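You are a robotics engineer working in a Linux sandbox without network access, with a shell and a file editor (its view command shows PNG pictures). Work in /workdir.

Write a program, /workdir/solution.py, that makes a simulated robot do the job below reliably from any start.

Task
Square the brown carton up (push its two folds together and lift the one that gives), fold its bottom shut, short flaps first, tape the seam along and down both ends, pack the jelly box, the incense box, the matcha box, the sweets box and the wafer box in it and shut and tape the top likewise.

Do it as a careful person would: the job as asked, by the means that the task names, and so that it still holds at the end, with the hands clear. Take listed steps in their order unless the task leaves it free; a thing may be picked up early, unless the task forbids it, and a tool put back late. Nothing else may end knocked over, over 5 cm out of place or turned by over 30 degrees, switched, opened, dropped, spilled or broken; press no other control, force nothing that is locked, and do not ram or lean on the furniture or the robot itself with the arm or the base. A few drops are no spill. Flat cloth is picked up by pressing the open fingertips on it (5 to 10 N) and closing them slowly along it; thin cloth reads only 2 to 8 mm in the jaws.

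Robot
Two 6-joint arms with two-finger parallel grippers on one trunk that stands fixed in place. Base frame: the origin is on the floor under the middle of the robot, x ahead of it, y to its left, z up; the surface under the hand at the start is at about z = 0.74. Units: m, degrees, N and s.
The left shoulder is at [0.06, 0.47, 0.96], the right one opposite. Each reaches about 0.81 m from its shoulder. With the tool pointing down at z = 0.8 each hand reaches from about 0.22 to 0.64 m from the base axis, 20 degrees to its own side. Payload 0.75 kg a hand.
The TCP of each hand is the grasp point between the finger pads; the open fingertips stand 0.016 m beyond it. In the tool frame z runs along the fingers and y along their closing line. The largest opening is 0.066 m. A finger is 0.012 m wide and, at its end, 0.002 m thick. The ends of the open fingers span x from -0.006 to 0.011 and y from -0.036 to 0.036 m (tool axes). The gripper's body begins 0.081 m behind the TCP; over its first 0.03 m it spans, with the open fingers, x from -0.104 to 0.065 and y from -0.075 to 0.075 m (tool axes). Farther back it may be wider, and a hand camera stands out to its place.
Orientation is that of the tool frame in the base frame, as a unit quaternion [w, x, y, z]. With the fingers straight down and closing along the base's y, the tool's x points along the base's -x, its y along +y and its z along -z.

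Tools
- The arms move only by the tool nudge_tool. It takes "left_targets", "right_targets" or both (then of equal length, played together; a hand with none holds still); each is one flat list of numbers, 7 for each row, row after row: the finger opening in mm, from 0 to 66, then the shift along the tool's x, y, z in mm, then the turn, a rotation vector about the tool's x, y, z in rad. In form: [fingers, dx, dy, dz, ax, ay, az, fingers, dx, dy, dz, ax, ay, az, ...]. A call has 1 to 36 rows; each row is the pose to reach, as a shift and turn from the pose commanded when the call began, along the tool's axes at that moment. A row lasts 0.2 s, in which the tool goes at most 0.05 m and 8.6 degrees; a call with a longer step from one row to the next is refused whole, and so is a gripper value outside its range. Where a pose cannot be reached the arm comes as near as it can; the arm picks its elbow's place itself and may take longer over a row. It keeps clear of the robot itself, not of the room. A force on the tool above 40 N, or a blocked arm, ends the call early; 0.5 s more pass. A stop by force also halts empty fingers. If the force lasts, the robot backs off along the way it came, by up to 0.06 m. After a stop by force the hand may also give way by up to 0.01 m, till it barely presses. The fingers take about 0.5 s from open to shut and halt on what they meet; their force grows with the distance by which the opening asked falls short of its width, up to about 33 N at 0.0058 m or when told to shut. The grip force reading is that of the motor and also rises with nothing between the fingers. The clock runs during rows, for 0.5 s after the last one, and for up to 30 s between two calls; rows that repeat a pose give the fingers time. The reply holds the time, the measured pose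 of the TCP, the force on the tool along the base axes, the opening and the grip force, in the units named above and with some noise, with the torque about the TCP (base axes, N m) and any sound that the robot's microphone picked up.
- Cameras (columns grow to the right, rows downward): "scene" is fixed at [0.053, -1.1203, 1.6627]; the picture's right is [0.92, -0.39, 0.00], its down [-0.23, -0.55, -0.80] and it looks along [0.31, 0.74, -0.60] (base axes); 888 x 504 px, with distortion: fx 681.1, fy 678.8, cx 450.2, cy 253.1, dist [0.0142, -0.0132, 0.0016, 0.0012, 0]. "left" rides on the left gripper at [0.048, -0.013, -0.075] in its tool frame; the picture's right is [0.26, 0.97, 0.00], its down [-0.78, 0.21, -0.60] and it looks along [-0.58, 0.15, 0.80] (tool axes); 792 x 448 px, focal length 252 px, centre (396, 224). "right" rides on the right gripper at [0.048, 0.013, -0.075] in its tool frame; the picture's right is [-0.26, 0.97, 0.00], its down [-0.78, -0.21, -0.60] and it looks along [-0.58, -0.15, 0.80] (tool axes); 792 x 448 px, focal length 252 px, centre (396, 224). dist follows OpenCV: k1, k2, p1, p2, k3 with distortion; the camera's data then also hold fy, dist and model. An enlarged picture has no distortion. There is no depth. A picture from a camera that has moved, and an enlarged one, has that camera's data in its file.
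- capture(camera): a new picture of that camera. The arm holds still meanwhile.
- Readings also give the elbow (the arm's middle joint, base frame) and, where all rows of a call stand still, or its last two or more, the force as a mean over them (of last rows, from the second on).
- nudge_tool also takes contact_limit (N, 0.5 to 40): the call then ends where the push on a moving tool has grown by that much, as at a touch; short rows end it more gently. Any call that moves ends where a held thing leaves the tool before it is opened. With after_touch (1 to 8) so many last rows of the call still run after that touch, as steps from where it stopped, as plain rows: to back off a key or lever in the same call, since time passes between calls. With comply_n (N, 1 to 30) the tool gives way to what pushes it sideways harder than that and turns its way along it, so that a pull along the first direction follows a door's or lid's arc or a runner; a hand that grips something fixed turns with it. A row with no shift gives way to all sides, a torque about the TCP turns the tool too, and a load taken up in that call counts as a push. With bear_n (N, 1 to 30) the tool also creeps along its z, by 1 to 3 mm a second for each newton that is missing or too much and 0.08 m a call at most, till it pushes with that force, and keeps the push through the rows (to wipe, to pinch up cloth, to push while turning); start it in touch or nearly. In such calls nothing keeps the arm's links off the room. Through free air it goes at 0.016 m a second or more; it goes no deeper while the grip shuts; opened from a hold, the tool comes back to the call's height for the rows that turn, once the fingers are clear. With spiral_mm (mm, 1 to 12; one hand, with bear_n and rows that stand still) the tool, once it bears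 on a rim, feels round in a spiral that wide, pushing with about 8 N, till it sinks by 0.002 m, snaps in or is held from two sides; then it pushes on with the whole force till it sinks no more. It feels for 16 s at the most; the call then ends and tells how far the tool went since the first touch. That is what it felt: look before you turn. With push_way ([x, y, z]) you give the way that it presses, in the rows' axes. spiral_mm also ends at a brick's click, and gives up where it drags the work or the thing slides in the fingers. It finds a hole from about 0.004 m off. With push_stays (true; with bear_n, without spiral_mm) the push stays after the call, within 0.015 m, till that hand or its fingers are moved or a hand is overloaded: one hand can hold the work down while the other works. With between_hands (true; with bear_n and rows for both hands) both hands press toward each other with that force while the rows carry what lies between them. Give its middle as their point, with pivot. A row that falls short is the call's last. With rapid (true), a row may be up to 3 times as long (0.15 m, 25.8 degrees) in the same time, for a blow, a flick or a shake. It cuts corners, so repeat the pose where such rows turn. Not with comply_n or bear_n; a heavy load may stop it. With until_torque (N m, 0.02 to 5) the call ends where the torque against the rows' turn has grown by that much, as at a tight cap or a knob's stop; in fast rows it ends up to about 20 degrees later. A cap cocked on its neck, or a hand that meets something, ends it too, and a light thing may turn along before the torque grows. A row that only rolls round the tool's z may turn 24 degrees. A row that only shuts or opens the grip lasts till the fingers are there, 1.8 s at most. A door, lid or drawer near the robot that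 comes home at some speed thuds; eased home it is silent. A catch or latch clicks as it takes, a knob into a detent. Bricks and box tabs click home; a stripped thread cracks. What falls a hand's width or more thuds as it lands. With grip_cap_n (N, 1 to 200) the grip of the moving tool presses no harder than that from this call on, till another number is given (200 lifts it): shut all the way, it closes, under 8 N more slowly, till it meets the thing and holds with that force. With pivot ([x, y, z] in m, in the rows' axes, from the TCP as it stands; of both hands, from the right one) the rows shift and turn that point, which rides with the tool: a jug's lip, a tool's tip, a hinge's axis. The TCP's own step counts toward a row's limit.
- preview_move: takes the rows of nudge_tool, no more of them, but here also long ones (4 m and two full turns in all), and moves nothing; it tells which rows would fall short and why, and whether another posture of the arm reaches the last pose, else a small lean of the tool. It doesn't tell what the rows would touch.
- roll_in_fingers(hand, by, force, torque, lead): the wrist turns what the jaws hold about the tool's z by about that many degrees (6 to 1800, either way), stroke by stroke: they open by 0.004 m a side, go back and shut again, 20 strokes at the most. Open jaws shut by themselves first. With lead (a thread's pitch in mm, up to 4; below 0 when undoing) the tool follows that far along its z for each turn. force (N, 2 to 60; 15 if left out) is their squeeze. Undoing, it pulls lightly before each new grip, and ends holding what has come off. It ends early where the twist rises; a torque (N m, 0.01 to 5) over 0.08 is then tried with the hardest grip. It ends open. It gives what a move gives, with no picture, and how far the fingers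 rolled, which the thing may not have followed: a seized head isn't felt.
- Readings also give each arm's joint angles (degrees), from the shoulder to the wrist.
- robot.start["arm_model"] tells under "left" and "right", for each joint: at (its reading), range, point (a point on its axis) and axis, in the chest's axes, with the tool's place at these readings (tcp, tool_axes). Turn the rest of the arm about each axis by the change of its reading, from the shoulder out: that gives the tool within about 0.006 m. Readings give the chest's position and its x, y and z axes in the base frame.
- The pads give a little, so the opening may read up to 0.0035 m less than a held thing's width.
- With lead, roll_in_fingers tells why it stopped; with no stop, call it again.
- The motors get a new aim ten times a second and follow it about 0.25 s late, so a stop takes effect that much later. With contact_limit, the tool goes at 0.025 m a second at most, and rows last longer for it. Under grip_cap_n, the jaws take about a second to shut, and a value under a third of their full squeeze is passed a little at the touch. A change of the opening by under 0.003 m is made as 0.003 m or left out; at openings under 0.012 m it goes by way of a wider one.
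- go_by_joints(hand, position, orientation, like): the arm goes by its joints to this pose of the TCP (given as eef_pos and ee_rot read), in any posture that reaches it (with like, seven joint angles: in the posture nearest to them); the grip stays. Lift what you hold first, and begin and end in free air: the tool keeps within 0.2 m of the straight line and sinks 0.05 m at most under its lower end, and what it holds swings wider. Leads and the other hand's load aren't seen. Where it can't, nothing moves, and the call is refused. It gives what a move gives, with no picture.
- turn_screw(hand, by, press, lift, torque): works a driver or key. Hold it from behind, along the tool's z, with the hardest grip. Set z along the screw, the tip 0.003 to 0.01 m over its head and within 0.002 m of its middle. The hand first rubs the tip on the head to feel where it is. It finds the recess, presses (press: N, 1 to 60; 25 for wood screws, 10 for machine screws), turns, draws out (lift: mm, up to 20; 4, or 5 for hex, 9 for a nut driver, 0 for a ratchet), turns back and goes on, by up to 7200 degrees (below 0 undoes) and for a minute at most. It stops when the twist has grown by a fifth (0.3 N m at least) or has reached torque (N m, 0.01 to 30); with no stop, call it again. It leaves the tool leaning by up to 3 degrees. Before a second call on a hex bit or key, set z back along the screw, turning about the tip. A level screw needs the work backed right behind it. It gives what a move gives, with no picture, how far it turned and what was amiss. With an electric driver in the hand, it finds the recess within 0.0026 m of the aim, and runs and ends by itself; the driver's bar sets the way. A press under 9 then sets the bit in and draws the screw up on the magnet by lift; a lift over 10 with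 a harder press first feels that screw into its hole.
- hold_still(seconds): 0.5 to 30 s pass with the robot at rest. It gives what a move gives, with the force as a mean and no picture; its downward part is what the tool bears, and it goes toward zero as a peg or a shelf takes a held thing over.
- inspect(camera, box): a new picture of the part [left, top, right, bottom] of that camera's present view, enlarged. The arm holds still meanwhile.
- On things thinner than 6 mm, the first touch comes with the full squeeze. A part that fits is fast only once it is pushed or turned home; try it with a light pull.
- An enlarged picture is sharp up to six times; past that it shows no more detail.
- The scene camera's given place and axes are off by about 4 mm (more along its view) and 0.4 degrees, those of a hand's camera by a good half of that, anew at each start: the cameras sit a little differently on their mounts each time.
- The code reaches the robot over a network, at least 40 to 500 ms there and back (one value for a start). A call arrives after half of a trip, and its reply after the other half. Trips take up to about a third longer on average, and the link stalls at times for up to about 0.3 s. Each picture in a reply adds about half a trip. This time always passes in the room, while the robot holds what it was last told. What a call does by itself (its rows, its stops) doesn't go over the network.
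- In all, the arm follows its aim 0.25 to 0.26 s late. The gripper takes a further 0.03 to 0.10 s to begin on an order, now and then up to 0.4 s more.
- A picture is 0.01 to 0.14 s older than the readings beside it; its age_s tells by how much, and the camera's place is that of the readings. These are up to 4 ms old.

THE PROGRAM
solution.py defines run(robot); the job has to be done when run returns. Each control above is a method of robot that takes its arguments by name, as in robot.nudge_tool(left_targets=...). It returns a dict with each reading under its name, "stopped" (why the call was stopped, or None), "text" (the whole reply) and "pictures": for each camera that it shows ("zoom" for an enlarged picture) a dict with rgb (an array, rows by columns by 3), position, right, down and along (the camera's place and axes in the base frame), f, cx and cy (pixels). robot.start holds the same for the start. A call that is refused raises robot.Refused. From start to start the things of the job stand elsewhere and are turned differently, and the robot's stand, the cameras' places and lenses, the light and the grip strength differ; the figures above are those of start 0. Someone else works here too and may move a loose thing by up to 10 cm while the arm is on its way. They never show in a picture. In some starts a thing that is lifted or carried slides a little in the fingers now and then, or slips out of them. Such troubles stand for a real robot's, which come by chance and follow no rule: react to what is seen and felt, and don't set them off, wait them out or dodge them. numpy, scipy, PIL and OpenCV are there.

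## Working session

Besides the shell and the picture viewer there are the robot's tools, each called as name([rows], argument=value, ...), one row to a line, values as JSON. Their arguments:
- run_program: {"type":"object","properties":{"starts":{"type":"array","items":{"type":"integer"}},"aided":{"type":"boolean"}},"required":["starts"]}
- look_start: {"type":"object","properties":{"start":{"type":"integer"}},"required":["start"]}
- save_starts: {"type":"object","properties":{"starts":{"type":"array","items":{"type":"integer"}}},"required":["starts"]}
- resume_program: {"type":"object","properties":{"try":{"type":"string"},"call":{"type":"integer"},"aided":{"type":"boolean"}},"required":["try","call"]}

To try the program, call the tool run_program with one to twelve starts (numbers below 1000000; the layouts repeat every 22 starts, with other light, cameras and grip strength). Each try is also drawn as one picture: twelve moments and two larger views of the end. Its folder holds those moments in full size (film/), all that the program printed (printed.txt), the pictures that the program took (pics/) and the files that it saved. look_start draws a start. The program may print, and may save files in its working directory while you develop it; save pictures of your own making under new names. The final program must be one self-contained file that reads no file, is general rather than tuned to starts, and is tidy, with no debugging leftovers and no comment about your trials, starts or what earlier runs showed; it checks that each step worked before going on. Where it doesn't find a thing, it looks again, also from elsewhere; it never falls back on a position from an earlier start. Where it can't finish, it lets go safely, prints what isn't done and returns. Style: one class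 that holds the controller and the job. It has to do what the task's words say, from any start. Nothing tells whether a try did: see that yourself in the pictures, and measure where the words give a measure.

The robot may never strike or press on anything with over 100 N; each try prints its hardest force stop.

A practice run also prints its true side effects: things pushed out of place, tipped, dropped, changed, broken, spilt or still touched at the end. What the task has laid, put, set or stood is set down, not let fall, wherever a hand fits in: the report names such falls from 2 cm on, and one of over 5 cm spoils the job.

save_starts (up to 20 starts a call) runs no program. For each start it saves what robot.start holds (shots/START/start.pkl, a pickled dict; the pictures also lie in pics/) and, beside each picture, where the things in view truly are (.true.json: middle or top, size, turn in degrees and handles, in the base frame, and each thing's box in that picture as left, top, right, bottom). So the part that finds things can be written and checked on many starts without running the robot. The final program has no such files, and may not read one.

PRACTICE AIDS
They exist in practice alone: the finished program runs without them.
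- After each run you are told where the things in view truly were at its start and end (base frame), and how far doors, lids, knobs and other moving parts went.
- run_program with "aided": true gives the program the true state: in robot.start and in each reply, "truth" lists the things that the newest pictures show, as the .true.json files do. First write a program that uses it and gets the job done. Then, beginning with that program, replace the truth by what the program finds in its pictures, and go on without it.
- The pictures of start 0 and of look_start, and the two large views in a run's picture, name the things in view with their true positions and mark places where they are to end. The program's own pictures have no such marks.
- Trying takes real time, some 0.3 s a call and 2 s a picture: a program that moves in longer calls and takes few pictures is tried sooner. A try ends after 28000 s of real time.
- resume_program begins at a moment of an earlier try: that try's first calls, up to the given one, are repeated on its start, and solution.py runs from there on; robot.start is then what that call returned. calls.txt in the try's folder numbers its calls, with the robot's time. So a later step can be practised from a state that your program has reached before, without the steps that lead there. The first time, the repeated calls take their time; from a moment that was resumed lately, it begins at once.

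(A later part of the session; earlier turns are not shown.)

run_program(starts=[400,401,403,404,405,407,411,412,413,414])

```text
start 400: the program ran to its end; ended at 1842 s after 622 calls; force stops 0; side effects: none; picture: runs/122_start400/film.png
truly, at the start (base frame, m): brown carton middle [0.395, -0.304, 0.742], turned -76.0 degrees; jelly box middle [0.384, -0.029, 0.756], turned -133.0 degrees; brown carton inside top [0.352, -0.315, 0.818], turned -76.0 degrees; incense box middle [0.355, 0.124, 0.754], turned 8.0 degrees; matcha box middle [0.636, -0.069, 0.759], turned -66.0 degrees; sweets box middle [0.496, -0.035, 0.756], turned -56.0 degrees; wafer box middle [0.605, 0.129, 0.758], turned 1.0 degrees; brown carton left wall middle [0.386, -0.27, 0.748], turned to 2.0 degrees (shut 90.0, open 0.0); brown carton front top flap middle [0.481, -0.282, 0.742], turned to 0.0 degrees (shut 90.0, open 0.0); brown carton left top flap middle [0.469, -0.249, 0.748], turned to 0.0 degrees (shut 90.0, open 0.0); brown carton back wall middle [0.432, -0.449, 0.751], turned to 178.0 degrees (shut 90.0, open 0.0); brown carton back top flap middle [0.518, -0.427, 0.751], turned to 0.0 degrees (shut 90.0, open 0.0); brown carton front bottom flap middle [0.309, -0.326, 0.742], turned to 0.0 degrees (shut 90.0, open 0.0); brown carton left bottom flap middle [0.304, -0.291, 0.748], turned to 0.0 degrees (shut 90.0, open 0.0); brown carton back bottom flap middle [0.346, -0.471, 0.751], turned to 0.0 degrees (shut 90.0, open 0.0); red tape gun middle [0.512, -0.605, 0.769], turned 10.0 degrees
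truly, at the end (base frame, m): brown carton middle [0.34, -0.197, 0.792], turned 142.0 degrees; brown carton front top flap middle [0.364, -0.167, 0.843], turned to 90.1 degrees (shut 90.0, open 0.0); brown carton left top flap middle [0.443, -0.182, 0.839], turned to 90.0 degrees (shut 90.0, open 0.0); red tape gun middle [0.514, -0.604, 0.769], turned 8.0 degrees; brown carton left wall middle [0.474, -0.204, 0.792], turned to 87.6 degrees (shut 90.0, open 0.0); brown carton back top flap middle [0.407, -0.103, 0.843], turned to 90.3 degrees (shut 90.0, open 0.0); brown carton right top flap middle [0.329, -0.088, 0.839], turned to 90.0 degrees (shut 90.0, open 0.0)
truly, parts that move: brown carton left wall turns from 90 (shut) to 0 (open) degrees: 2 at the start, 2 to 135 on the way, 87.6 at the end; brown carton front top flap turns from 90 (shut) to 0 (open) degrees: 0 at the start, -59 to 90.5 on the way, 90.1 at the end; brown carton left top flap turns from 90 (shut) to 0 (open) degrees: 0 at the start, 0 to 131.5 on the way, 90 at the end; brown carton back wall turns from 90 (shut) to 0 (open) degrees: 178 at the start, 45 to 178 on the way, 92.4 at the end; brown carton back top flap turns from 90 (shut) to 0 (open) degrees: 0 at the start, -59.4 to 90.3 on the way, 90.3 at the end; brown carton front bottom flap turns from 90 (shut) to 0 (open) degrees: 0 at the start, 0 to 90.3 on the way, 90 at the end; brown carton left bottom flap turns from 90 (shut) to 0 (open) degrees: 0 at the start, 0 to 131.8 on the way, 89.7 at the end; brown carton back bottom flap turns from 90 (shut) to 0 (open) degrees: 0 at the start, -0.5 to 90.5 on the way, 90 at the end
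The carton is packed and taped.

start 401: the program ran to its end; ended at 1913 s after 622 calls; force stops 0; side effects: none; picture: runs/122_start401/film.png
truly, at the start (base frame, m): jelly box middle [0.42, 0.223, 0.756], turned -93.0 degrees; brown carton inside top [0.455, -0.148, 0.818], turned -90.0 degrees; incense box middle [0.666, 0.163, 0.754], turned -92.0 degrees; matcha box middle [0.336, 0.085, 0.759], turned 6.0 degrees; sweets box middle [0.551, 0.238, 0.756], turned -140.0 degrees; wafer box middle [0.525, 0.044, 0.758], turned -94.0 degrees; brown carton left bottom flap middle [0.415, -0.113, 0.748], turned to 0.0 degrees (shut 90.0, open 0.0); brown carton front bottom flap middle [0.411, -0.148, 0.742], turned to 0.0 degrees (shut 90.0, open 0.0); brown carton back bottom flap middle [0.41, -0.298, 0.751], turned to 0.0 degrees (shut 90.0, open 0.0); brown carton left wall middle [0.5, -0.113, 0.748], turned to 2.0 degrees (shut 90.0, open 0.0); brown carton right bottom flap middle [0.414, -0.333, 0.744], turned to -0.0 degrees (shut 90.0, open 0.0); brown carton back wall middle [0.499, -0.298, 0.751], turned to 178.0 degrees (shut 90.0, open 0.0); brown carton right wall middle [0.499, -0.333, 0.744], turned to 2.0 degrees (shut 90.0, open 0.0); brown carton left top flap middle [0.585, -0.113, 0.748], turned to 0.0 degrees (shut 90.0, open 0.0); brown carton front top flap middle [0.588, -0.149, 0.742], turned to 0.0 degrees (shut 90.0, open 0.0); brown carton back top flap middle [0.588, -0.298, 0.751], turned to 0.0 degrees (shut 90.0, open 0.0)
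truly, at the end (base frame, m): brown carton middle [0.338, -0.196, 0.792], turned 141.0 degrees; red tape gun middle [0.488, -0.534, 0.769], turned 6.0 degrees; brown carton front top flap middle [0.362, -0.166, 0.843], turned to 90.3 degrees (shut 90.0, open 0.0); brown carton left top flap middle [0.441, -0.181, 0.839], turned to 90.0 degrees (shut 90.0, open 0.0); brown carton left wall middle [0.472, -0.204, 0.792], turned to 87.6 degrees (shut 90.0, open 0.0); brown carton back top flap middle [0.406, -0.102, 0.843], turned to 90.3 degrees (shut 90.0, open 0.0); brown carton right top flap middle [0.327, -0.087, 0.839], turned to 90.0 degrees (shut 90.0, open 0.0)
truly, parts that move: brown carton left bottom flap turns from 90 (shut) to 0 (open) degrees: 0 at the start, 0 to 132.1 on the way, 89.7 at the end; brown carton front bottom flap turns from 90 (shut) to 0 (open) degrees: 0 at the start, -1.5 to 90.3 on the way, 90 at the end; brown carton back bottom flap turns from 90 (shut) to 0 (open) degrees: 0 at the start, -1.5 to 90.6 on the way, 90 at the end; brown carton left wall turns from 90 (shut) to 0 (open) degrees: 2 at the start, 2 to 135 on the way, 87.6 at the end; brown carton right bottom flap turns from 90 (shut) to 0 (open) degrees: -0 at the start, -0 to 129.5 on the way, 89.7 at the end; brown carton back wall turns from 90 (shut) to 0 (open) degrees: 178 at the start, 45 to 178 on the way, 92.4 at the end; brown carton right wall turns from 90 (shut) to 0 (open) degrees: 2 at the start, 2 to 135 on the way, 87.6 at the end; brown carton left top flap turns from 90 (shut) to 0 (open) degrees: 0 at the start, 0 to 132 on the way, 90 at the end
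The carton is packed and taped.

start 403: the program ran to its end; ended at 1854 s after 631 calls; force stops 0; side effects: none; picture: runs/122_start403/film.png
truly, at the start (base frame, m): brown carton middle [0.448, -0.273, 0.742], turned -87.0 degrees; jelly box middle [0.257, -0.044, 0.756], turned -90.0 degrees; brown carton inside top [0.404, -0.275, 0.818], turned -87.0 degrees; incense box middle [0.347, -0.028, 0.754], turned -35.0 degrees; matcha box middle [0.596, -0.064, 0.759], turned -1.0 degrees; sweets box middle [0.427, 0.126, 0.756], turned 114.0 degrees; wafer box middle [0.563, 0.106, 0.758], turned 0.0 degrees; brown carton back bottom flap middle [0.367, -0.427, 0.751], turned to 0.0 degrees (shut 90.0, open 0.0); brown carton back wall middle [0.456, -0.422, 0.751], turned to 178.0 degrees (shut 90.0, open 0.0); brown carton right bottom flap middle [0.373, -0.462, 0.744], turned to -0.0 degrees (shut 90.0, open 0.0); brown carton front bottom flap middle [0.36, -0.277, 0.742], turned to 0.0 degrees (shut 90.0, open 0.0); brown carton right wall middle [0.458, -0.458, 0.744], turned to 2.0 degrees (shut 90.0, open 0.0); brown carton left bottom flap middle [0.362, -0.242, 0.748], turned to 0.0 degrees (shut 90.0, open 0.0); brown carton left wall middle [0.446, -0.237, 0.748], turned to 2.0 degrees (shut 90.0, open 0.0); brown carton back top flap middle [0.544, -0.418, 0.751], turned to 0.0 degrees (shut 90.0, open 0.0); brown carton right top flap middle [0.542, -0.453, 0.744], turned to -0.0 degrees (shut 90.0, open 0.0)
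truly, at the end (base frame, m): brown carton middle [0.341, -0.193, 0.792], turned 141.0 degrees; brown carton front top flap middle [0.365, -0.163, 0.843], turned to 90.3 degrees (shut 90.0, open 0.0); brown carton left top flap middle [0.444, -0.178, 0.839], turned to 90.0 degrees (shut 90.0, open 0.0); brown carton left wall middle [0.474, -0.201, 0.792], turned to 87.6 degrees (shut 90.0, open 0.0); red tape gun middle [0.543, -0.671, 0.769], turned -8.0 degrees; brown carton back top flap middle [0.409, -0.099, 0.843], turned to 90.3 degrees (shut 90.0, open 0.0); brown carton right top flap middle [0.331, -0.084, 0.839], turned to 90.0 degrees (shut 90.0, open 0.0)
truly, parts that move: brown carton back bottom flap turns from 90 (shut) to 0 (open) degrees: 0 at the start, -0.8 to 90.6 on the way, 90 at the end; brown carton back wall turns from 90 (shut) to 0 (open) degrees: 178 at the start, 45 to 178 on the way, 92.4 at the end; brown carton right bottom flap turns from 90 (shut) to 0 (open) degrees: -0 at the start, -0 to 131.5 on the way, 89.7 at the end; brown carton front bottom flap turns from 90 (shut) to 0 (open) degrees: 0 at the start, 0 to 90.3 on the way, 90 at the end; brown carton right wall turns from 90 (shut) to 0 (open) degrees: 2 at the start, 2 to 135 on the way, 87.6 at the end; brown carton left bottom flap turns from 90 (shut) to 0 (open) degrees: 0 at the start, 0 to 132 on the way, 89.7 at the end; brown carton left wall turns from 90 (shut) to 0 (open) degrees: 2 at the start, 2 to 135 on the way, 87.6 at the end; brown carton back top flap turns from 90 (shut) to 0 (open) degrees: 0 at the start, -61.4 to 90.3 on the way, 90.3 at the end
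The carton is packed and taped.

start 404: the program ran to its end; ended at 1868 s after 586 calls; force stops 0; side effects: none; picture: runs/122_start404/film.png
truly, at the start (base frame, m): brown carton middle [0.426, -0.128, 0.742], turned -98.0 degrees; jelly box middle [0.347, 0.07, 0.756], turned -83.0 degrees; brown carton inside top [0.382, -0.122, 0.818], turned -98.0 degrees; incense box middle [0.429, 0.1, 0.754], turned -92.0 degrees; matcha box middle [0.618, 0.038, 0.759], turned 87.0 degrees; sweets box middle [0.495, 0.241, 0.756], turned -131.0 degrees; wafer box middle [0.618, 0.15, 0.758], turned 24.0 degrees; brown carton left wall middle [0.431, -0.094, 0.748], turned to 2.0 degrees (shut 90.0, open 0.0); brown carton left bottom flap middle [0.347, -0.081, 0.748], turned to 0.0 degrees (shut 90.0, open 0.0); brown carton front bottom flap middle [0.338, -0.116, 0.742], turned to 0.0 degrees (shut 90.0, open 0.0); brown carton left top flap middle [0.515, -0.106, 0.748], turned to 0.0 degrees (shut 90.0, open 0.0); brown carton front top flap middle [0.514, -0.141, 0.742], turned to 0.0 degrees (shut 90.0, open 0.0); brown carton back wall middle [0.404, -0.277, 0.751], turned to 178.0 degrees (shut 90.0, open 0.0); brown carton back bottom flap middle [0.317, -0.264, 0.751], turned to 0.0 degrees (shut 90.0, open 0.0); brown carton back top flap middle [0.492, -0.289, 0.751], turned to 0.0 degrees (shut 90.0, open 0.0)
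truly, at the end (base frame, m): brown carton middle [0.338, -0.192, 0.792], turned 142.0 degrees; red tape gun middle [0.493, -0.532, 0.769], turned 5.0 degrees; brown carton front top flap middle [0.362, -0.162, 0.843], turned to 90.3 degrees (shut 90.0, open 0.0); brown carton left top flap middle [0.441, -0.177, 0.839], turned to 90.0 degrees (shut 90.0, open 0.0); brown carton left wall middle [0.472, -0.199, 0.792], turned to 87.7 degrees (shut 90.0, open 0.0); brown carton back top flap middle [0.406, -0.098, 0.843], turned to 90.3 degrees (shut 90.0, open 0.0); brown carton right top flap middle [0.327, -0.083, 0.839], turned to 90.0 degrees (shut 90.0, open 0.0)
truly, parts that move: brown carton left wall turns from 90 (shut) to 0 (open) degrees: 2 at the start, 2 to 135 on the way, 87.7 at the end; brown carton left bottom flap turns from 90 (shut) to 0 (open) degrees: 0 at the start, 0 to 132.1 on the way, 89.7 at the end; brown carton front bottom flap turns from 90 (shut) to 0 (open) degrees: 0 at the start, 0 to 90.3 on the way, 90 at the end; brown carton left top flap turns from 90 (shut) to 0 (open) degrees: 0 at the start, 0 to 129.5 on the way, 90 at the end; brown carton front top flap turns from 90 (shut) to 0 (open) degrees: 0 at the start, -59.1 to 90.6 on the way, 90.3 at the end; brown carton back wall turns from 90 (shut) to 0 (open) degrees: 178 at the start, 45 to 178 on the way, 92.3 at the end; brown carton back bottom flap turns from 90 (shut) to 0 (open) degrees: 0 at the start, -0.4 to 90.6 on the way, 90 at the end; brown carton back top flap turns from 90 (shut) to 0 (open) degrees: 0 at the start, -59.8 to 90.3 on the way, 90.3 at the end
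The carton is packed and taped.

start 405: the program ran to its end; ended at 2126 s after 680 calls; force stops 0; side effects: none; picture: runs/122_start405/film.png
truly, at the start (base frame, m): brown carton middle [0.46, -0.246, 0.742], turned -61.0 degrees; jelly box middle [0.475, 0.129, 0.756], turned -37.0 degrees; brown carton inside top [0.421, -0.268, 0.818], turned -61.0 degrees; incense box middle [0.437, -0.024, 0.754], turned 25.0 degrees; matcha box middle [0.622, -0.152, 0.759], turned 122.0 degrees; sweets box middle [0.339, 0.096, 0.756], turned 9.0 degrees; wafer box middle [0.628, 0.107, 0.758], turned -67.0 degrees; brown carton left bottom flap middle [0.369, -0.257, 0.748], turned to 0.0 degrees (shut 90.0, open 0.0); brown carton left wall middle [0.443, -0.216, 0.748], turned to 2.0 degrees (shut 90.0, open 0.0); brown carton front bottom flap middle [0.383, -0.289, 0.742], turned to 0.0 degrees (shut 90.0, open 0.0); brown carton left top flap middle [0.518, -0.175, 0.748], turned to 0.0 degrees (shut 90.0, open 0.0); brown carton front top flap middle [0.538, -0.203, 0.742], turned to 0.0 degrees (shut 90.0, open 0.0); brown carton back bottom flap middle [0.455, -0.42, 0.751], turned to 0.0 degrees (shut 90.0, open 0.0); brown carton back wall middle [0.533, -0.378, 0.751], turned to 178.0 degrees (shut 90.0, open 0.0); brown carton right bottom flap middle [0.476, -0.449, 0.744], turned to -0.0 degrees (shut 90.0, open 0.0); brown carton right wall middle [0.55, -0.408, 0.744], turned to 2.0 degrees (shut 90.0, open 0.0)
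truly, at the end (base frame, m): brown carton middle [0.335, -0.198, 0.792], turned 142.0 degrees; brown carton front top flap middle [0.359, -0.168, 0.843], turned to 90.3 degrees (shut 90.0, open 0.0); red tape gun middle [0.483, -0.607, 0.769], turned 3.0 degrees; brown carton left top flap middle [0.437, -0.183, 0.839], turned to 90.0 degrees (shut 90.0, open 0.0); brown carton left wall middle [0.468, -0.206, 0.792], turned to 87.6 degrees (shut 90.0, open 0.0); brown carton back top flap middle [0.402, -0.104, 0.843], turned to 90.3 degrees (shut 90.0, open 0.0); brown carton right top flap middle [0.323, -0.089, 0.839], turned to 90.0 degrees (shut 90.0, open 0.0); brown carton front bottom flap middle [0.359, -0.168, 0.742], turned to 90.0 degrees (shut 90.0, open 0.0)
truly, parts that move: brown carton left bottom flap turns from 90 (shut) to 0 (open) degrees: 0 at the start, 0 to 132.1 on the way, 89.7 at the end; brown carton left wall turns from 90 (shut) to 0 (open) degrees: 2 at the start, 2 to 135 on the way, 87.6 at the end; brown carton front bottom flap turns from 90 (shut) to 0 (open) degrees: 0 at the start, 0 to 90.3 on the way, 90 at the end; brown carton left top flap turns from 90 (shut) to 0 (open) degrees: 0 at the start, 0 to 131.4 on the way, 90 at the end; brown carton front top flap turns from 90 (shut) to 0 (open) degrees: 0 at the start, -59.5 to 90.5 on the way, 90.3 at the end; brown carton back bottom flap turns from 90 (shut) to 0 (open) degrees: 0 at the start, -0.7 to 90.6 on the way, 90 at the end; brown carton back wall turns from 90 (shut) to 0 (open) degrees: 178 at the start, 45 to 178 on the way, 92.4 at the end; brown carton right bottom flap turns from 90 (shut) to 0 (open) degrees: -0 at the start, -0 to 132 on the way,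 89.7 at the end
Trouble: the wafer box is not in the fingers
Trouble: the wafer box cannot be reached
Trouble: the wafer box cannot be reached
Trouble: the wafer box cannot be reached
Trouble: the wafer box cannot be reached
Trouble: the wafer box cannot be reached
Trouble: the wafer box cannot be reached
The carton is packed and taped.

start 407: the program ran to its end; ended at 1924 s after 616 calls; force stops 0; side effects: none; picture: runs/122_start407/film.png
truly, at the start (base frame, m): jelly box middle [0.452, 0.065, 0.756], turned -69.0 degrees; brown carton inside top [0.388, -0.244, 0.818], turned -119.0 degrees; incense box middle [0.584, -0.092, 0.754], turned 100.0 degrees; matcha box middle [0.448, -0.056, 0.759], turned 149.0 degrees; sweets box middle [0.304, 0.088, 0.756], turned -114.0 degrees; wafer box middle [0.284, -0.019, 0.758], turned 15.0 degrees; brown carton back top flap middle [0.431, -0.439, 0.751], turned to 0.0 degrees (shut 90.0, open 0.0); brown carton back wall middle [0.354, -0.396, 0.751], turned to 178.0 degrees (shut 90.0, open 0.0); brown carton right top flap middle [0.411, -0.468, 0.744], turned to -0.0 degrees (shut 90.0, open 0.0); brown carton right wall middle [0.337, -0.427, 0.744], turned to 2.0 degrees (shut 90.0, open 0.0); brown carton front top flap middle [0.504, -0.309, 0.742], turned to 0.0 degrees (shut 90.0, open 0.0); brown carton left top flap middle [0.518, -0.276, 0.748], turned to 0.0 degrees (shut 90.0, open 0.0); brown carton back bottom flap middle [0.276, -0.353, 0.751], turned to 0.0 degrees (shut 90.0, open 0.0); brown carton left wall middle [0.444, -0.235, 0.748], turned to 2.0 degrees (shut 90.0, open 0.0); brown carton right bottom flap middle [0.263, -0.385, 0.744], turned to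 -0.0 degrees (shut 90.0, open 0.0); brown carton front bottom flap middle [0.349, -0.222, 0.742], turned to 0.0 degrees (shut 90.0, open 0.0)
truly, at the end (base frame, m): brown carton middle [0.348, -0.195, 0.792], turned 143.0 degrees; red tape gun middle [0.421, -0.667, 0.769], turned 14.0 degrees; brown carton front top flap middle [0.371, -0.165, 0.843], turned to 90.2 degrees (shut 90.0, open 0.0); brown carton left wall middle [0.481, -0.199, 0.792], turned to 87.7 degrees (shut 90.0, open 0.0); brown carton back top flap middle [0.412, -0.099, 0.843], turned to 90.3 degrees (shut 90.0, open 0.0); brown carton right top flap middle [0.333, -0.087, 0.839], turned to 90.0 degrees (shut 90.0, open 0.0)
truly, parts that move: brown carton back top flap turns from 90 (shut) to 0 (open) degrees: 0 at the start, -59.4 to 90.3 on the way, 90.3 at the end; brown carton back wall turns from 90 (shut) to 0 (open) degrees: 178 at the start, 45 to 178 on the way, 92.3 at the end; brown carton right top flap turns from 90 (shut) to 0 (open) degrees: -0 at the start, -0 to 130.9 on the way, 90 at the end; brown carton right wall turns from 90 (shut) to 0 (open) degrees: 2 at the start, 2 to 135 on the way, 87.7 at the end; brown carton front top flap turns from 90 (shut) to 0 (open) degrees: 0 at the start, -58.3 to 90.6 on the way, 90.2 at the end; brown carton left top flap turns from 90 (shut) to 0 (open) degrees: 0 at the start, 0 to 126.3 on the way, 90 at the end; brown carton back bottom flap turns from 90 (shut) to 0 (open) degrees: 0 at the start, -0.8 to 90.5 on the way, 90 at the end; brown carton left wall turns from 90 (shut) to 0 (open) degrees: 2 at the start, 2 to 135 on the way, 87.7 at the end
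Trouble: a move was cut short: stopped in row 3 (left hand): the held thing left the tool; the commanded pose is now the measured one
The carton is packed and taped.

start 411: the program ran to its end; ended at 1871 s after 607 calls; force stops 0; side effects: none; picture: runs/122_start411/film.png
truly, at the start (base frame, m): brown carton middle [0.5, -0.25, 0.742], turned -110.0 degrees; jelly box middle [0.365, 0.073, 0.756], turned 101.0 degrees; brown carton inside top [0.458, -0.235, 0.818], turned -110.0 degrees; incense box middle [0.451, 0.033, 0.754], turned 68.0 degrees; matcha box middle [0.559, 0.214, 0.759], turned 2.0 degrees; sweets box middle [0.532, 0.071, 0.756], turned -98.0 degrees; wafer box middle [0.572, -0.059, 0.758], turned 12.0 degrees; brown carton back bottom flap middle [0.365, -0.361, 0.751], turned to 0.0 degrees (shut 90.0, open 0.0); brown carton back wall middle [0.448, -0.391, 0.751], turned to 178.0 degrees (shut 90.0, open 0.0); brown carton front bottom flap middle [0.416, -0.22, 0.742], turned to 0.0 degrees (shut 90.0, open 0.0); brown carton back top flap middle [0.532, -0.422, 0.751], turned to 0.0 degrees (shut 90.0, open 0.0); brown carton left bottom flap middle [0.432, -0.188, 0.748], turned to 0.0 degrees (shut 90.0, open 0.0); brown carton left wall middle [0.512, -0.217, 0.748], turned to 2.0 degrees (shut 90.0, open 0.0); brown carton front top flap middle [0.583, -0.281, 0.742], turned to 0.0 degrees (shut 90.0, open 0.0); brown carton left top flap middle [0.592, -0.247, 0.748], turned to 0.0 degrees (shut 90.0, open 0.0); red tape gun middle [0.618, -0.567, 0.769], turned -7.0 degrees
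truly, at the end (base frame, m): brown carton middle [0.34, -0.199, 0.792], turned 140.0 degrees; brown carton front top flap middle [0.364, -0.169, 0.843], turned to 90.2 degrees (shut 90.0, open 0.0); brown carton left top flap middle [0.443, -0.186, 0.839], turned to 90.0 degrees (shut 90.0, open 0.0); brown carton left wall middle [0.473, -0.209, 0.792], turned to 87.6 degrees (shut 90.0, open 0.0); brown carton back top flap middle [0.409, -0.106, 0.843], turned to 90.3 degrees (shut 90.0, open 0.0); brown carton right top flap middle [0.331, -0.09, 0.839], turned to 90.0 degrees (shut 90.0, open 0.0)
truly, parts that move: brown carton back bottom flap turns from 90 (shut) to 0 (open) degrees: 0 at the start, -0.8 to 90.6 on the way, 90 at the end; brown carton back wall turns from 90 (shut) to 0 (open) degrees: 178 at the start, 45 to 178 on the way, 92.4 at the end; brown carton front bottom flap turns from 90 (shut) to 0 (open) degrees: 0 at the start, 0 to 90.3 on the way, 90 at the end; brown carton back top flap turns from 90 (shut) to 0 (open) degrees: 0 at the start, -60.2 to 90.3 on the way, 90.3 at the end; brown carton left bottom flap turns from 90 (shut) to 0 (open) degrees: 0 at the start, 0 to 131.8 on the way, 89.7 at the end; brown carton left wall turns from 90 (shut) to 0 (open) degrees: 2 at the start, 2 to 135 on the way, 87.6 at the end; brown carton front top flap turns from 90 (shut) to 0 (open) degrees: 0 at the start, -61.3 to 90.5 on the way, 90.2 at the end; brown carton left top flap turns from 90 (shut) to 0 (open) degrees: 0 at the start, 0 to 131.1 on the way, 90 at the end
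The carton is packed and taped.

start 412: the program ran to its end; ended at 1952 s after 590 calls; force stops 0; side effects: none; picture: runs/122_start412/film.png
truly, at the start (base frame, m): jelly box middle [0.346, 0.121, 0.756], turned 69.0 degrees; brown carton inside top [0.514, -0.244, 0.818], turned -124.0 degrees; incense box middle [0.316, -0.09, 0.754], turned 41.0 degrees; matcha box middle [0.631, 0.083, 0.759], turned 175.0 degrees; sweets box middle [0.406, -0.034, 0.756], turned 86.0 degrees; wafer box middle [0.497, 0.187, 0.758], turned 53.0 degrees; brown carton back bottom flap middle [0.395, -0.344, 0.751], turned to 0.0 degrees (shut 90.0, open 0.0); brown carton back wall middle [0.469, -0.393, 0.751], turned to 178.0 degrees (shut 90.0, open 0.0); brown carton right bottom flap middle [0.378, -0.376, 0.744], turned to -0.0 degrees (shut 90.0, open 0.0); brown carton right wall middle [0.449, -0.423, 0.744], turned to 2.0 degrees (shut 90.0, open 0.0); brown carton front bottom flap middle [0.478, -0.219, 0.742], turned to 0.0 degrees (shut 90.0, open 0.0); brown carton back top flap middle [0.543, -0.443, 0.751], turned to 0.0 degrees (shut 90.0, open 0.0); brown carton left bottom flap middle [0.5, -0.192, 0.748], turned to 0.0 degrees (shut 90.0, open 0.0); brown carton right top flap middle [0.52, -0.47, 0.744], turned to -0.0 degrees (shut 90.0, open 0.0); brown carton left wall middle [0.571, -0.239, 0.748], turned to 2.0 degrees (shut 90.0, open 0.0); brown carton front top flap middle [0.626, -0.318, 0.742], turned to 0.0 degrees (shut 90.0, open 0.0)
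truly, at the end (base frame, m): brown carton middle [0.339, -0.198, 0.792], turned 142.0 degrees; brown carton front top flap middle [0.363, -0.168, 0.843], turned to 90.3 degrees (shut 90.0, open 0.0); brown carton left top flap middle [0.442, -0.182, 0.839], turned to 90.0 degrees (shut 90.0, open 0.0); red tape gun middle [0.489, -0.634, 0.769], turned 5.0 degrees; brown carton left wall middle [0.473, -0.204, 0.792], turned to 87.7 degrees (shut 90.0, open 0.0); brown carton back top flap middle [0.406, -0.103, 0.843], turned to 90.3 degrees (shut 90.0, open 0.0); brown carton right top flap middle [0.327, -0.089, 0.839], turned to 90.0 degrees (shut 90.0, open 0.0)
truly, parts that move: brown carton back bottom flap turns from 90 (shut) to 0 (open) degrees: 0 at the start, -0.9 to 90.4 on the way, 90 at the end; brown carton back wall turns from 90 (shut) to 0 (open) degrees: 178 at the start, 45 to 178 on the way, 92.3 at the end; brown carton right bottom flap turns from 90 (shut) to 0 (open) degrees: -0 at the start, -0 to 131.6 on the way, 89.7 at the end; brown carton right wall turns from 90 (shut) to 0 (open) degrees: 2 at the start, 2 to 135 on the way, 87.7 at the end; brown carton front bottom flap turns from 90 (shut) to 0 (open) degrees: 0 at the start, 0 to 90.3 on the way, 90 at the end; brown carton back top flap turns from 90 (shut) to 0 (open) degrees: 0 at the start, -59.7 to 90.3 on the way, 90.3 at the end; brown carton left bottom flap turns from 90 (shut) to 0 (open) degrees: 0 at the start, 0 to 132 on the way, 89.7 at the end; brown carton right top flap turns from 90 (shut) to 0 (open) degrees: -0 at the start, -0 to 131.5 on the way, 90 at the end
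The carton is packed and taped.

start 413: the program ran to its end; ended at 1771 s after 591 calls; force stops 0; side effects: none; picture: runs/122_start413/film.png
truly, at the start (base frame, m): brown carton middle [0.457, -0.268, 0.742], turned -83.0 degrees; jelly box middle [0.366, 0.119, 0.756], turned -16.0 degrees; brown carton inside top [0.413, -0.273, 0.818], turned -83.0 degrees; incense box middle [0.347, -0.042, 0.754], turned -117.0 degrees; matcha box middle [0.563, -0.019, 0.759], turned 17.0 degrees; sweets box middle [0.595, 0.109, 0.756], turned -162.0 degrees; wafer box middle [0.455, -0.047, 0.758], turned -106.0 degrees; brown carton front bottom flap middle [0.369, -0.278, 0.742], turned to 0.0 degrees (shut 90.0, open 0.0); brown carton back bottom flap middle [0.386, -0.427, 0.751], turned to 0.0 degrees (shut 90.0, open 0.0); brown carton left bottom flap middle [0.369, -0.243, 0.748], turned to 0.0 degrees (shut 90.0, open 0.0); brown carton right bottom flap middle [0.394, -0.462, 0.744], turned to -0.0 degrees (shut 90.0, open 0.0); brown carton back wall middle [0.475, -0.417, 0.751], turned to 178.0 degrees (shut 90.0, open 0.0); brown carton left wall middle [0.453, -0.233, 0.748], turned to 2.0 degrees (shut 90.0, open 0.0); brown carton right wall middle [0.479, -0.452, 0.744], turned to 2.0 degrees (shut 90.0, open 0.0); brown carton front top flap middle [0.545, -0.258, 0.742], turned to 0.0 degrees (shut 90.0, open 0.0); brown carton left top flap middle [0.537, -0.223, 0.748], turned to 0.0 degrees (shut 90.0, open 0.0)
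truly, at the end (base frame, m): brown carton middle [0.336, -0.198, 0.792], turned 141.0 degrees; red tape gun middle [0.408, -0.674, 0.769], turned 7.0 degrees; brown carton front top flap middle [0.361, -0.168, 0.843], turned to 90.2 degrees (shut 90.0, open 0.0); brown carton left top flap middle [0.439, -0.184, 0.839], turned to 90.0 degrees (shut 90.0, open 0.0); brown carton left wall middle [0.469, -0.207, 0.792], turned to 87.6 degrees (shut 90.0, open 0.0); brown carton back top flap middle [0.405, -0.105, 0.843], turned to 90.3 degrees (shut 90.0, open 0.0); brown carton right top flap middle [0.327, -0.089, 0.839], turned to 90.0 degrees (shut 90.0, open 0.0)
truly, parts that move: brown carton front bottom flap turns from 90 (shut) to 0 (open) degrees: 0 at the start, 0 to 90.3 on the way, 90 at the end; brown carton back bottom flap turns from 90 (shut) to 0 (open) degrees: 0 at the start, -0.6 to 90.7 on the way, 90 at the end; brown carton left bottom flap turns from 90 (shut) to 0 (open) degrees: 0 at the start, 0 to 132 on the way, 89.7 at the end; brown carton right bottom flap turns from 90 (shut) to 0 (open) degrees: -0 at the start, -0 to 130.6 on the way, 89.7 at the end; brown carton back wall turns from 90 (shut) to 0 (open) degrees: 178 at the start, 45 to 178 on the way, 92.4 at the end; brown carton left wall turns from 90 (shut) to 0 (open) degrees: 2 at the start, 2 to 135 on the way, 87.6 at the end; brown carton right wall turns from 90 (shut) to 0 (open) degrees: 2 at the start, 2 to 135 on the way, 87.6 at the end; brown carton front top flap turns from 90 (shut) to 0 (open) degrees: 0 at the start, -59.2 to 90.5 on the way, 90.2 at the end
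The carton is packed and taped.

start 414: the program ran to its end; ended at 1847 s after 605 calls; force stops 0; side effects: none; picture: runs/122_start414/film.png
truly, at the start (base frame, m): brown carton middle [0.39, -0.235, 0.742], turned -85.0 degrees; jelly box middle [0.334, 0.024, 0.756], turned 118.0 degrees; brown carton inside top [0.345, -0.239, 0.818], turned -85.0 degrees; incense box middle [0.428, 0.042, 0.754], turned 82.0 degrees; matcha box middle [0.529, -0.043, 0.759], turned 0.0 degrees; sweets box middle [0.491, 0.171, 0.756], turned -58.0 degrees; wafer box middle [0.613, -0.172, 0.758], turned -11.0 degrees; brown carton back wall middle [0.403, -0.385, 0.751], turned to 178.0 degrees (shut 90.0, open 0.0); brown carton back top flap middle [0.492, -0.377, 0.751], turned to 0.0 degrees (shut 90.0, open 0.0); brown carton right top flap middle [0.491, -0.412, 0.744], turned to -0.0 degrees (shut 90.0, open 0.0); brown carton right wall middle [0.406, -0.42, 0.744], turned to 2.0 degrees (shut 90.0, open 0.0); brown carton back bottom flap middle [0.315, -0.393, 0.751], turned to 0.0 degrees (shut 90.0, open 0.0); brown carton front top flap middle [0.478, -0.227, 0.742], turned to 0.0 degrees (shut 90.0, open 0.0); brown carton left top flap middle [0.471, -0.193, 0.748], turned to 0.0 degrees (shut 90.0, open 0.0); brown carton left wall middle [0.386, -0.2, 0.748], turned to 2.0 degrees (shut 90.0, open 0.0); brown carton right bottom flap middle [0.322, -0.427, 0.744], turned to -0.0 degrees (shut 90.0, open 0.0)
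truly, at the end (base frame, m): brown carton middle [0.344, -0.196, 0.792], turned 141.0 degrees; brown carton front top flap middle [0.368, -0.166, 0.843], turned to 90.2 degrees (shut 90.0, open 0.0); brown carton left top flap middle [0.447, -0.182, 0.839], turned to 90.0 degrees (shut 90.0, open 0.0); brown carton left wall middle [0.477, -0.205, 0.792], turned to 87.6 degrees (shut 90.0, open 0.0); brown carton back top flap middle [0.413, -0.103, 0.843], turned to 90.3 degrees (shut 90.0, open 0.0); brown carton right top flap middle [0.334, -0.087, 0.839], turned to 90.0 degrees (shut 90.0, open 0.0); brown carton front bottom flap middle [0.368, -0.166, 0.742], turned to 90.0 degrees (shut 90.0, open 0.0)
truly, parts that move: brown carton back wall turns from 90 (shut) to 0 (open) degrees: 178 at the start, 45 to 178 on the way, 92.4 at the end; brown carton back top flap turns from 90 (shut) to 0 (open) degrees: 0 at the start, -60.1 to 90.3 on the way, 90.3 at the end; brown carton right top flap turns from 90 (shut) to 0 (open) degrees: -0 at the start, -0 to 131.6 on the way, 90 at the end; brown carton right wall turns from 90 (shut) to 0 (open) degrees: 2 at the start, 2 to 135 on the way, 87.6 at the end; brown carton back bottom flap turns from 90 (shut) to 0 (open) degrees: 0 at the start, -1.1 to 90.6 on the way, 90 at the end; brown carton front top flap turns from 90 (shut) to 0 (open) degrees: 0 at the start, -58.8 to 90.5 on the way, 90.2 at the end; brown carton left top flap turns from 90 (shut) to 0 (open) degrees: 0 at the start, 0 to 130.5 on the way, 90 at the end; brown carton left wall turns from 90 (shut) to 0 (open) degrees: 2 at the start, 2 to 135 on the way, 87.6 at the end
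The carton is packed and taped.
```

```bash
cd /workdir && cmp solution.py cand_121.py; python check.py 122 400 401 403 404 405
```

```text
122_start400 [399, 401, 679, 681] 584
122_start401 [401, 403, 677, 679] 579
122_start403 [411, 684, 686] 586
122_start404 [364, 366, 588, 640, 642] 544
122_start405 [461, 464, 505, 736, 738] 639
```

View /workdir/v/a.png

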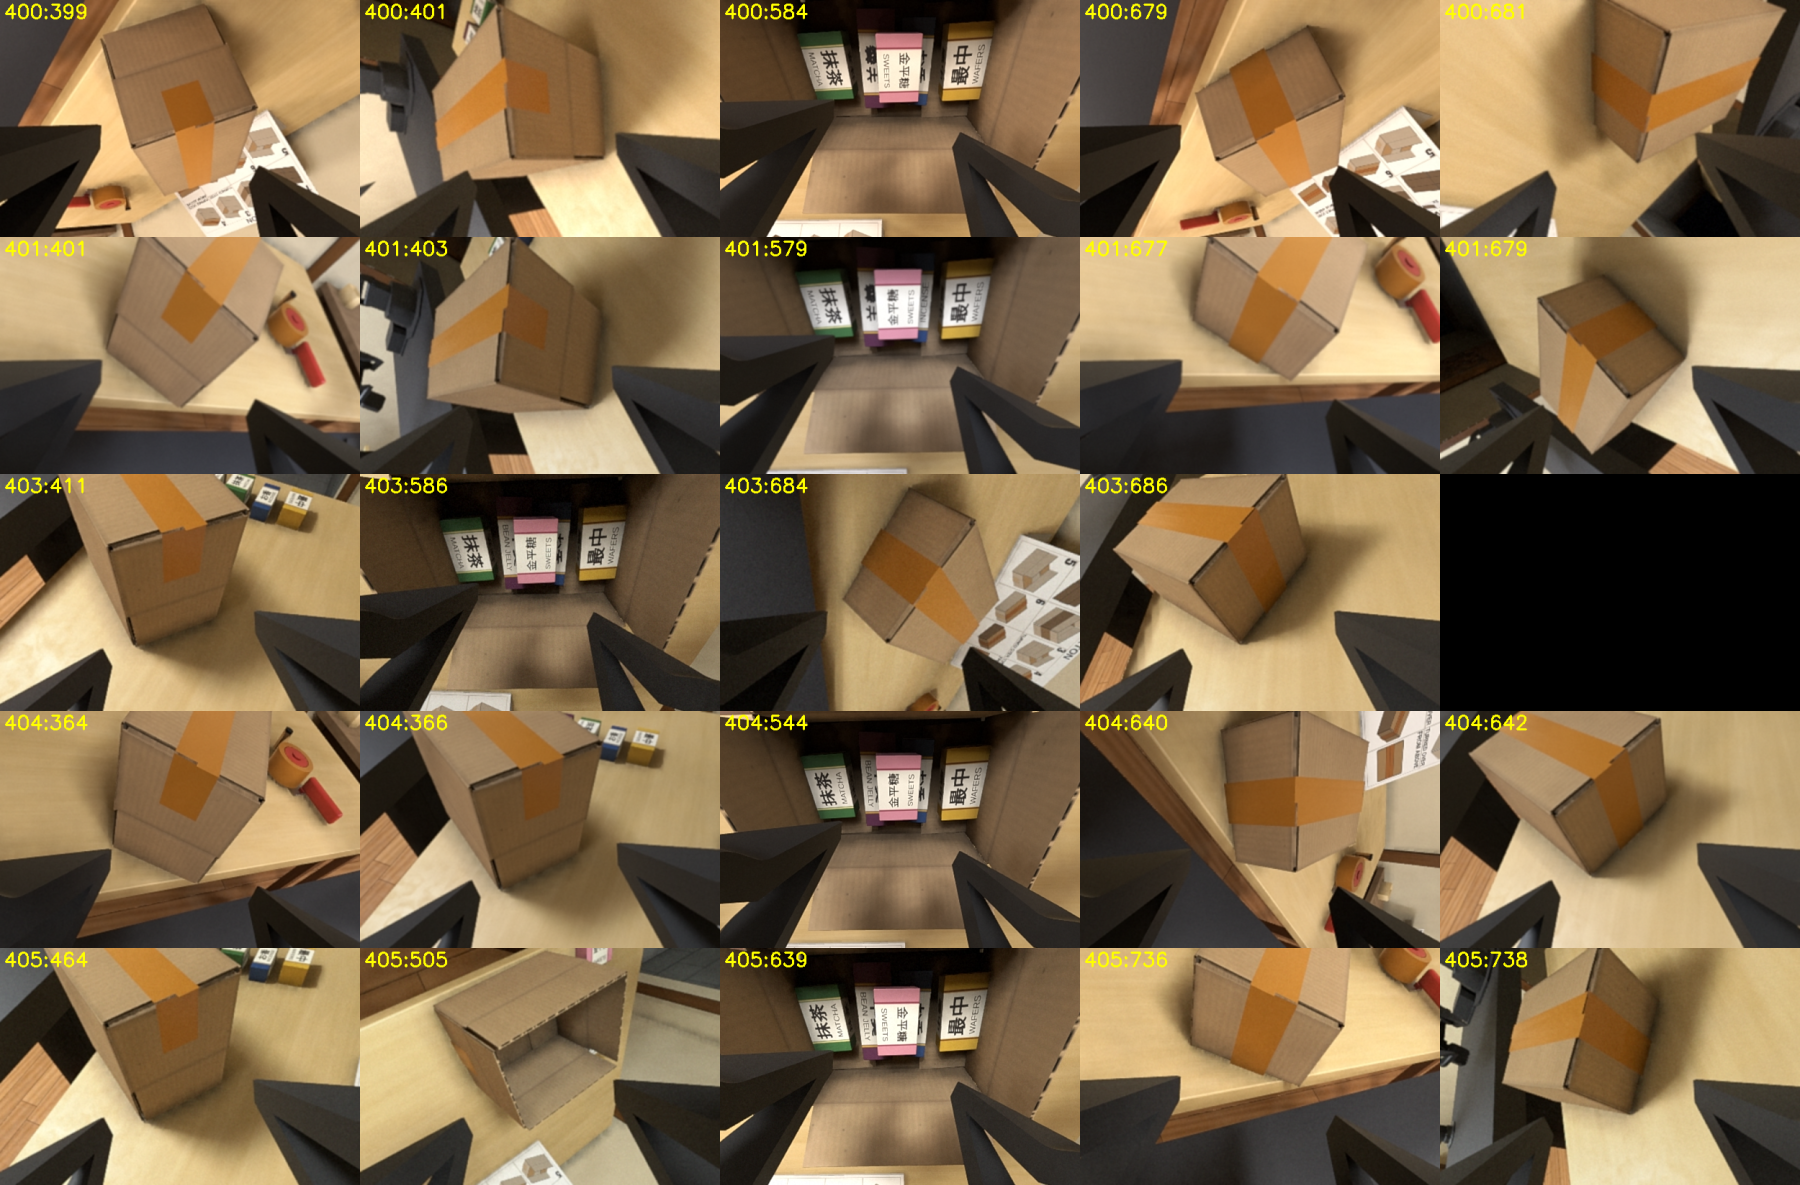

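```bash
cd /workdir; python check.py 122 407 411 412 413 414
```

```text
122_start407 [378, 380, 673, 675] 577
122_start411 [382, 384, 661, 664] 563
122_start412 [370, 372, 646, 648] 549
122_start413 [371, 373, 592, 645, 648] 549
122_start414 [386, 659, 662] 561
```

View /workdir/v/a.png

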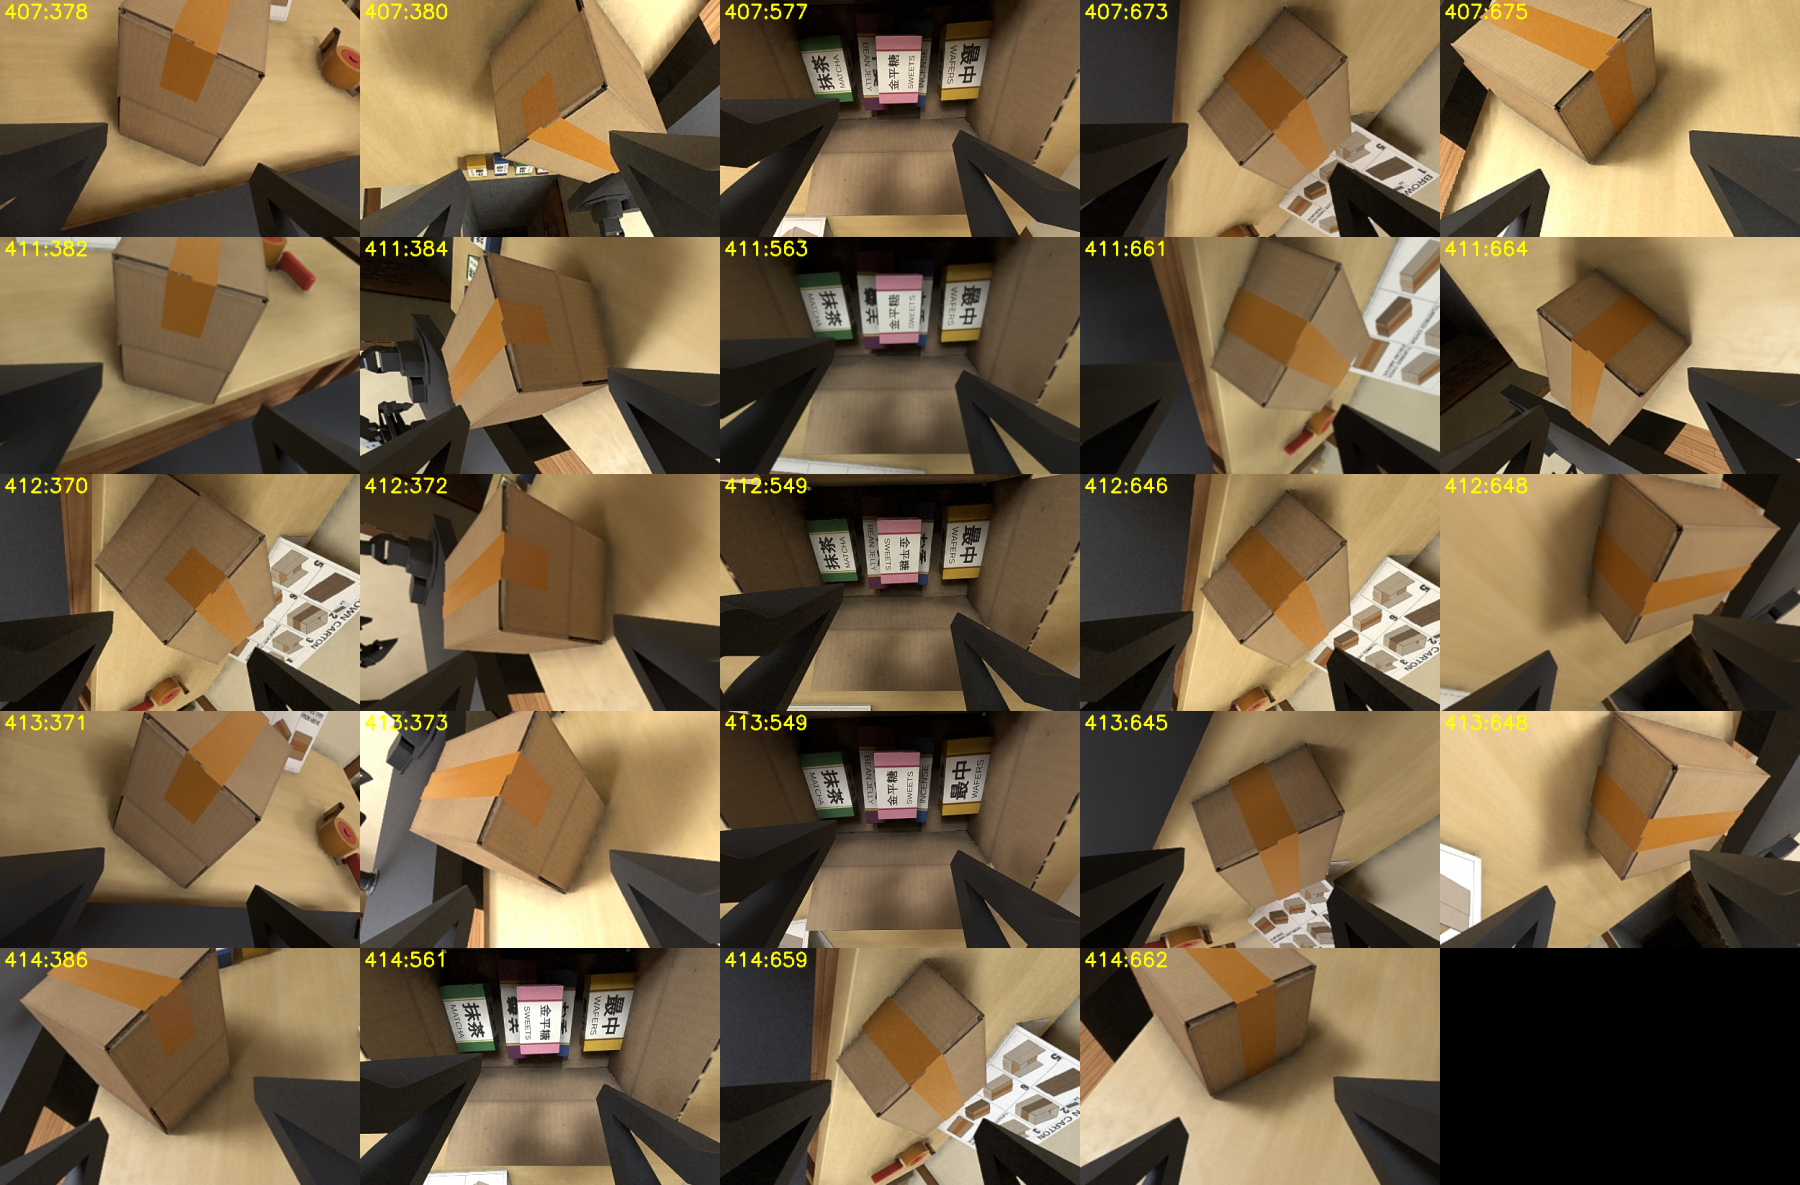

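```bash
cd /workdir && cmp solution.py cand_121.py && echo same && python -m py_compile solution.py && echo compiles && wc -l solution.py && grep -nE "truth|open\(|pickle|imwrite|np\.load|np\.save" solution.py | head; ls -d runs/122_* ; for d in runs/122_start405 runs/122_start407; do echo "== $d"; cat $d/printed.txt | tail -30; done
```

```text
same
compiles
2779 solution.py
986:    def is_open(self, hand, way, opening, ignored=(), least=0.002):
1498:        return not self.is_covered(name) and self.is_open(
1594:                    if self.is_open(hand, way, opening, [name]):
2035:        return next((way for way in ways if self.is_open(hand, way, opening, [target])), ways[0])
2239:            if (self.is_open('right', self.gun_way(option), WIDE, ['gun']) and (
2483:            self.is_open(hand, self.turning_way(hand, place), WIDE, ['carton']) for hand in HANDS)),
runs/122_start400
runs/122_start401
runs/122_start403
runs/122_start404
runs/122_start405
runs/122_start407
runs/122_start411
runs/122_start412
runs/122_start413
runs/122_start414
== runs/122_start405
Trouble: the wafer box is not in the fingers
Trouble: the wafer box cannot be reached
Trouble: the wafer box cannot be reached
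Trouble: the wafer box cannot be reached
Trouble: the wafer box cannot be reached
Trouble: the wafer box cannot be reached
Trouble: the wafer box cannot be reached
The carton is packed and taped.
== runs/122_start407
Trouble: a move was cut short: stopped in row 3 (left hand): the held thing left the tool; the commanded pose is now the measured one
The carton is packed and taped.
```

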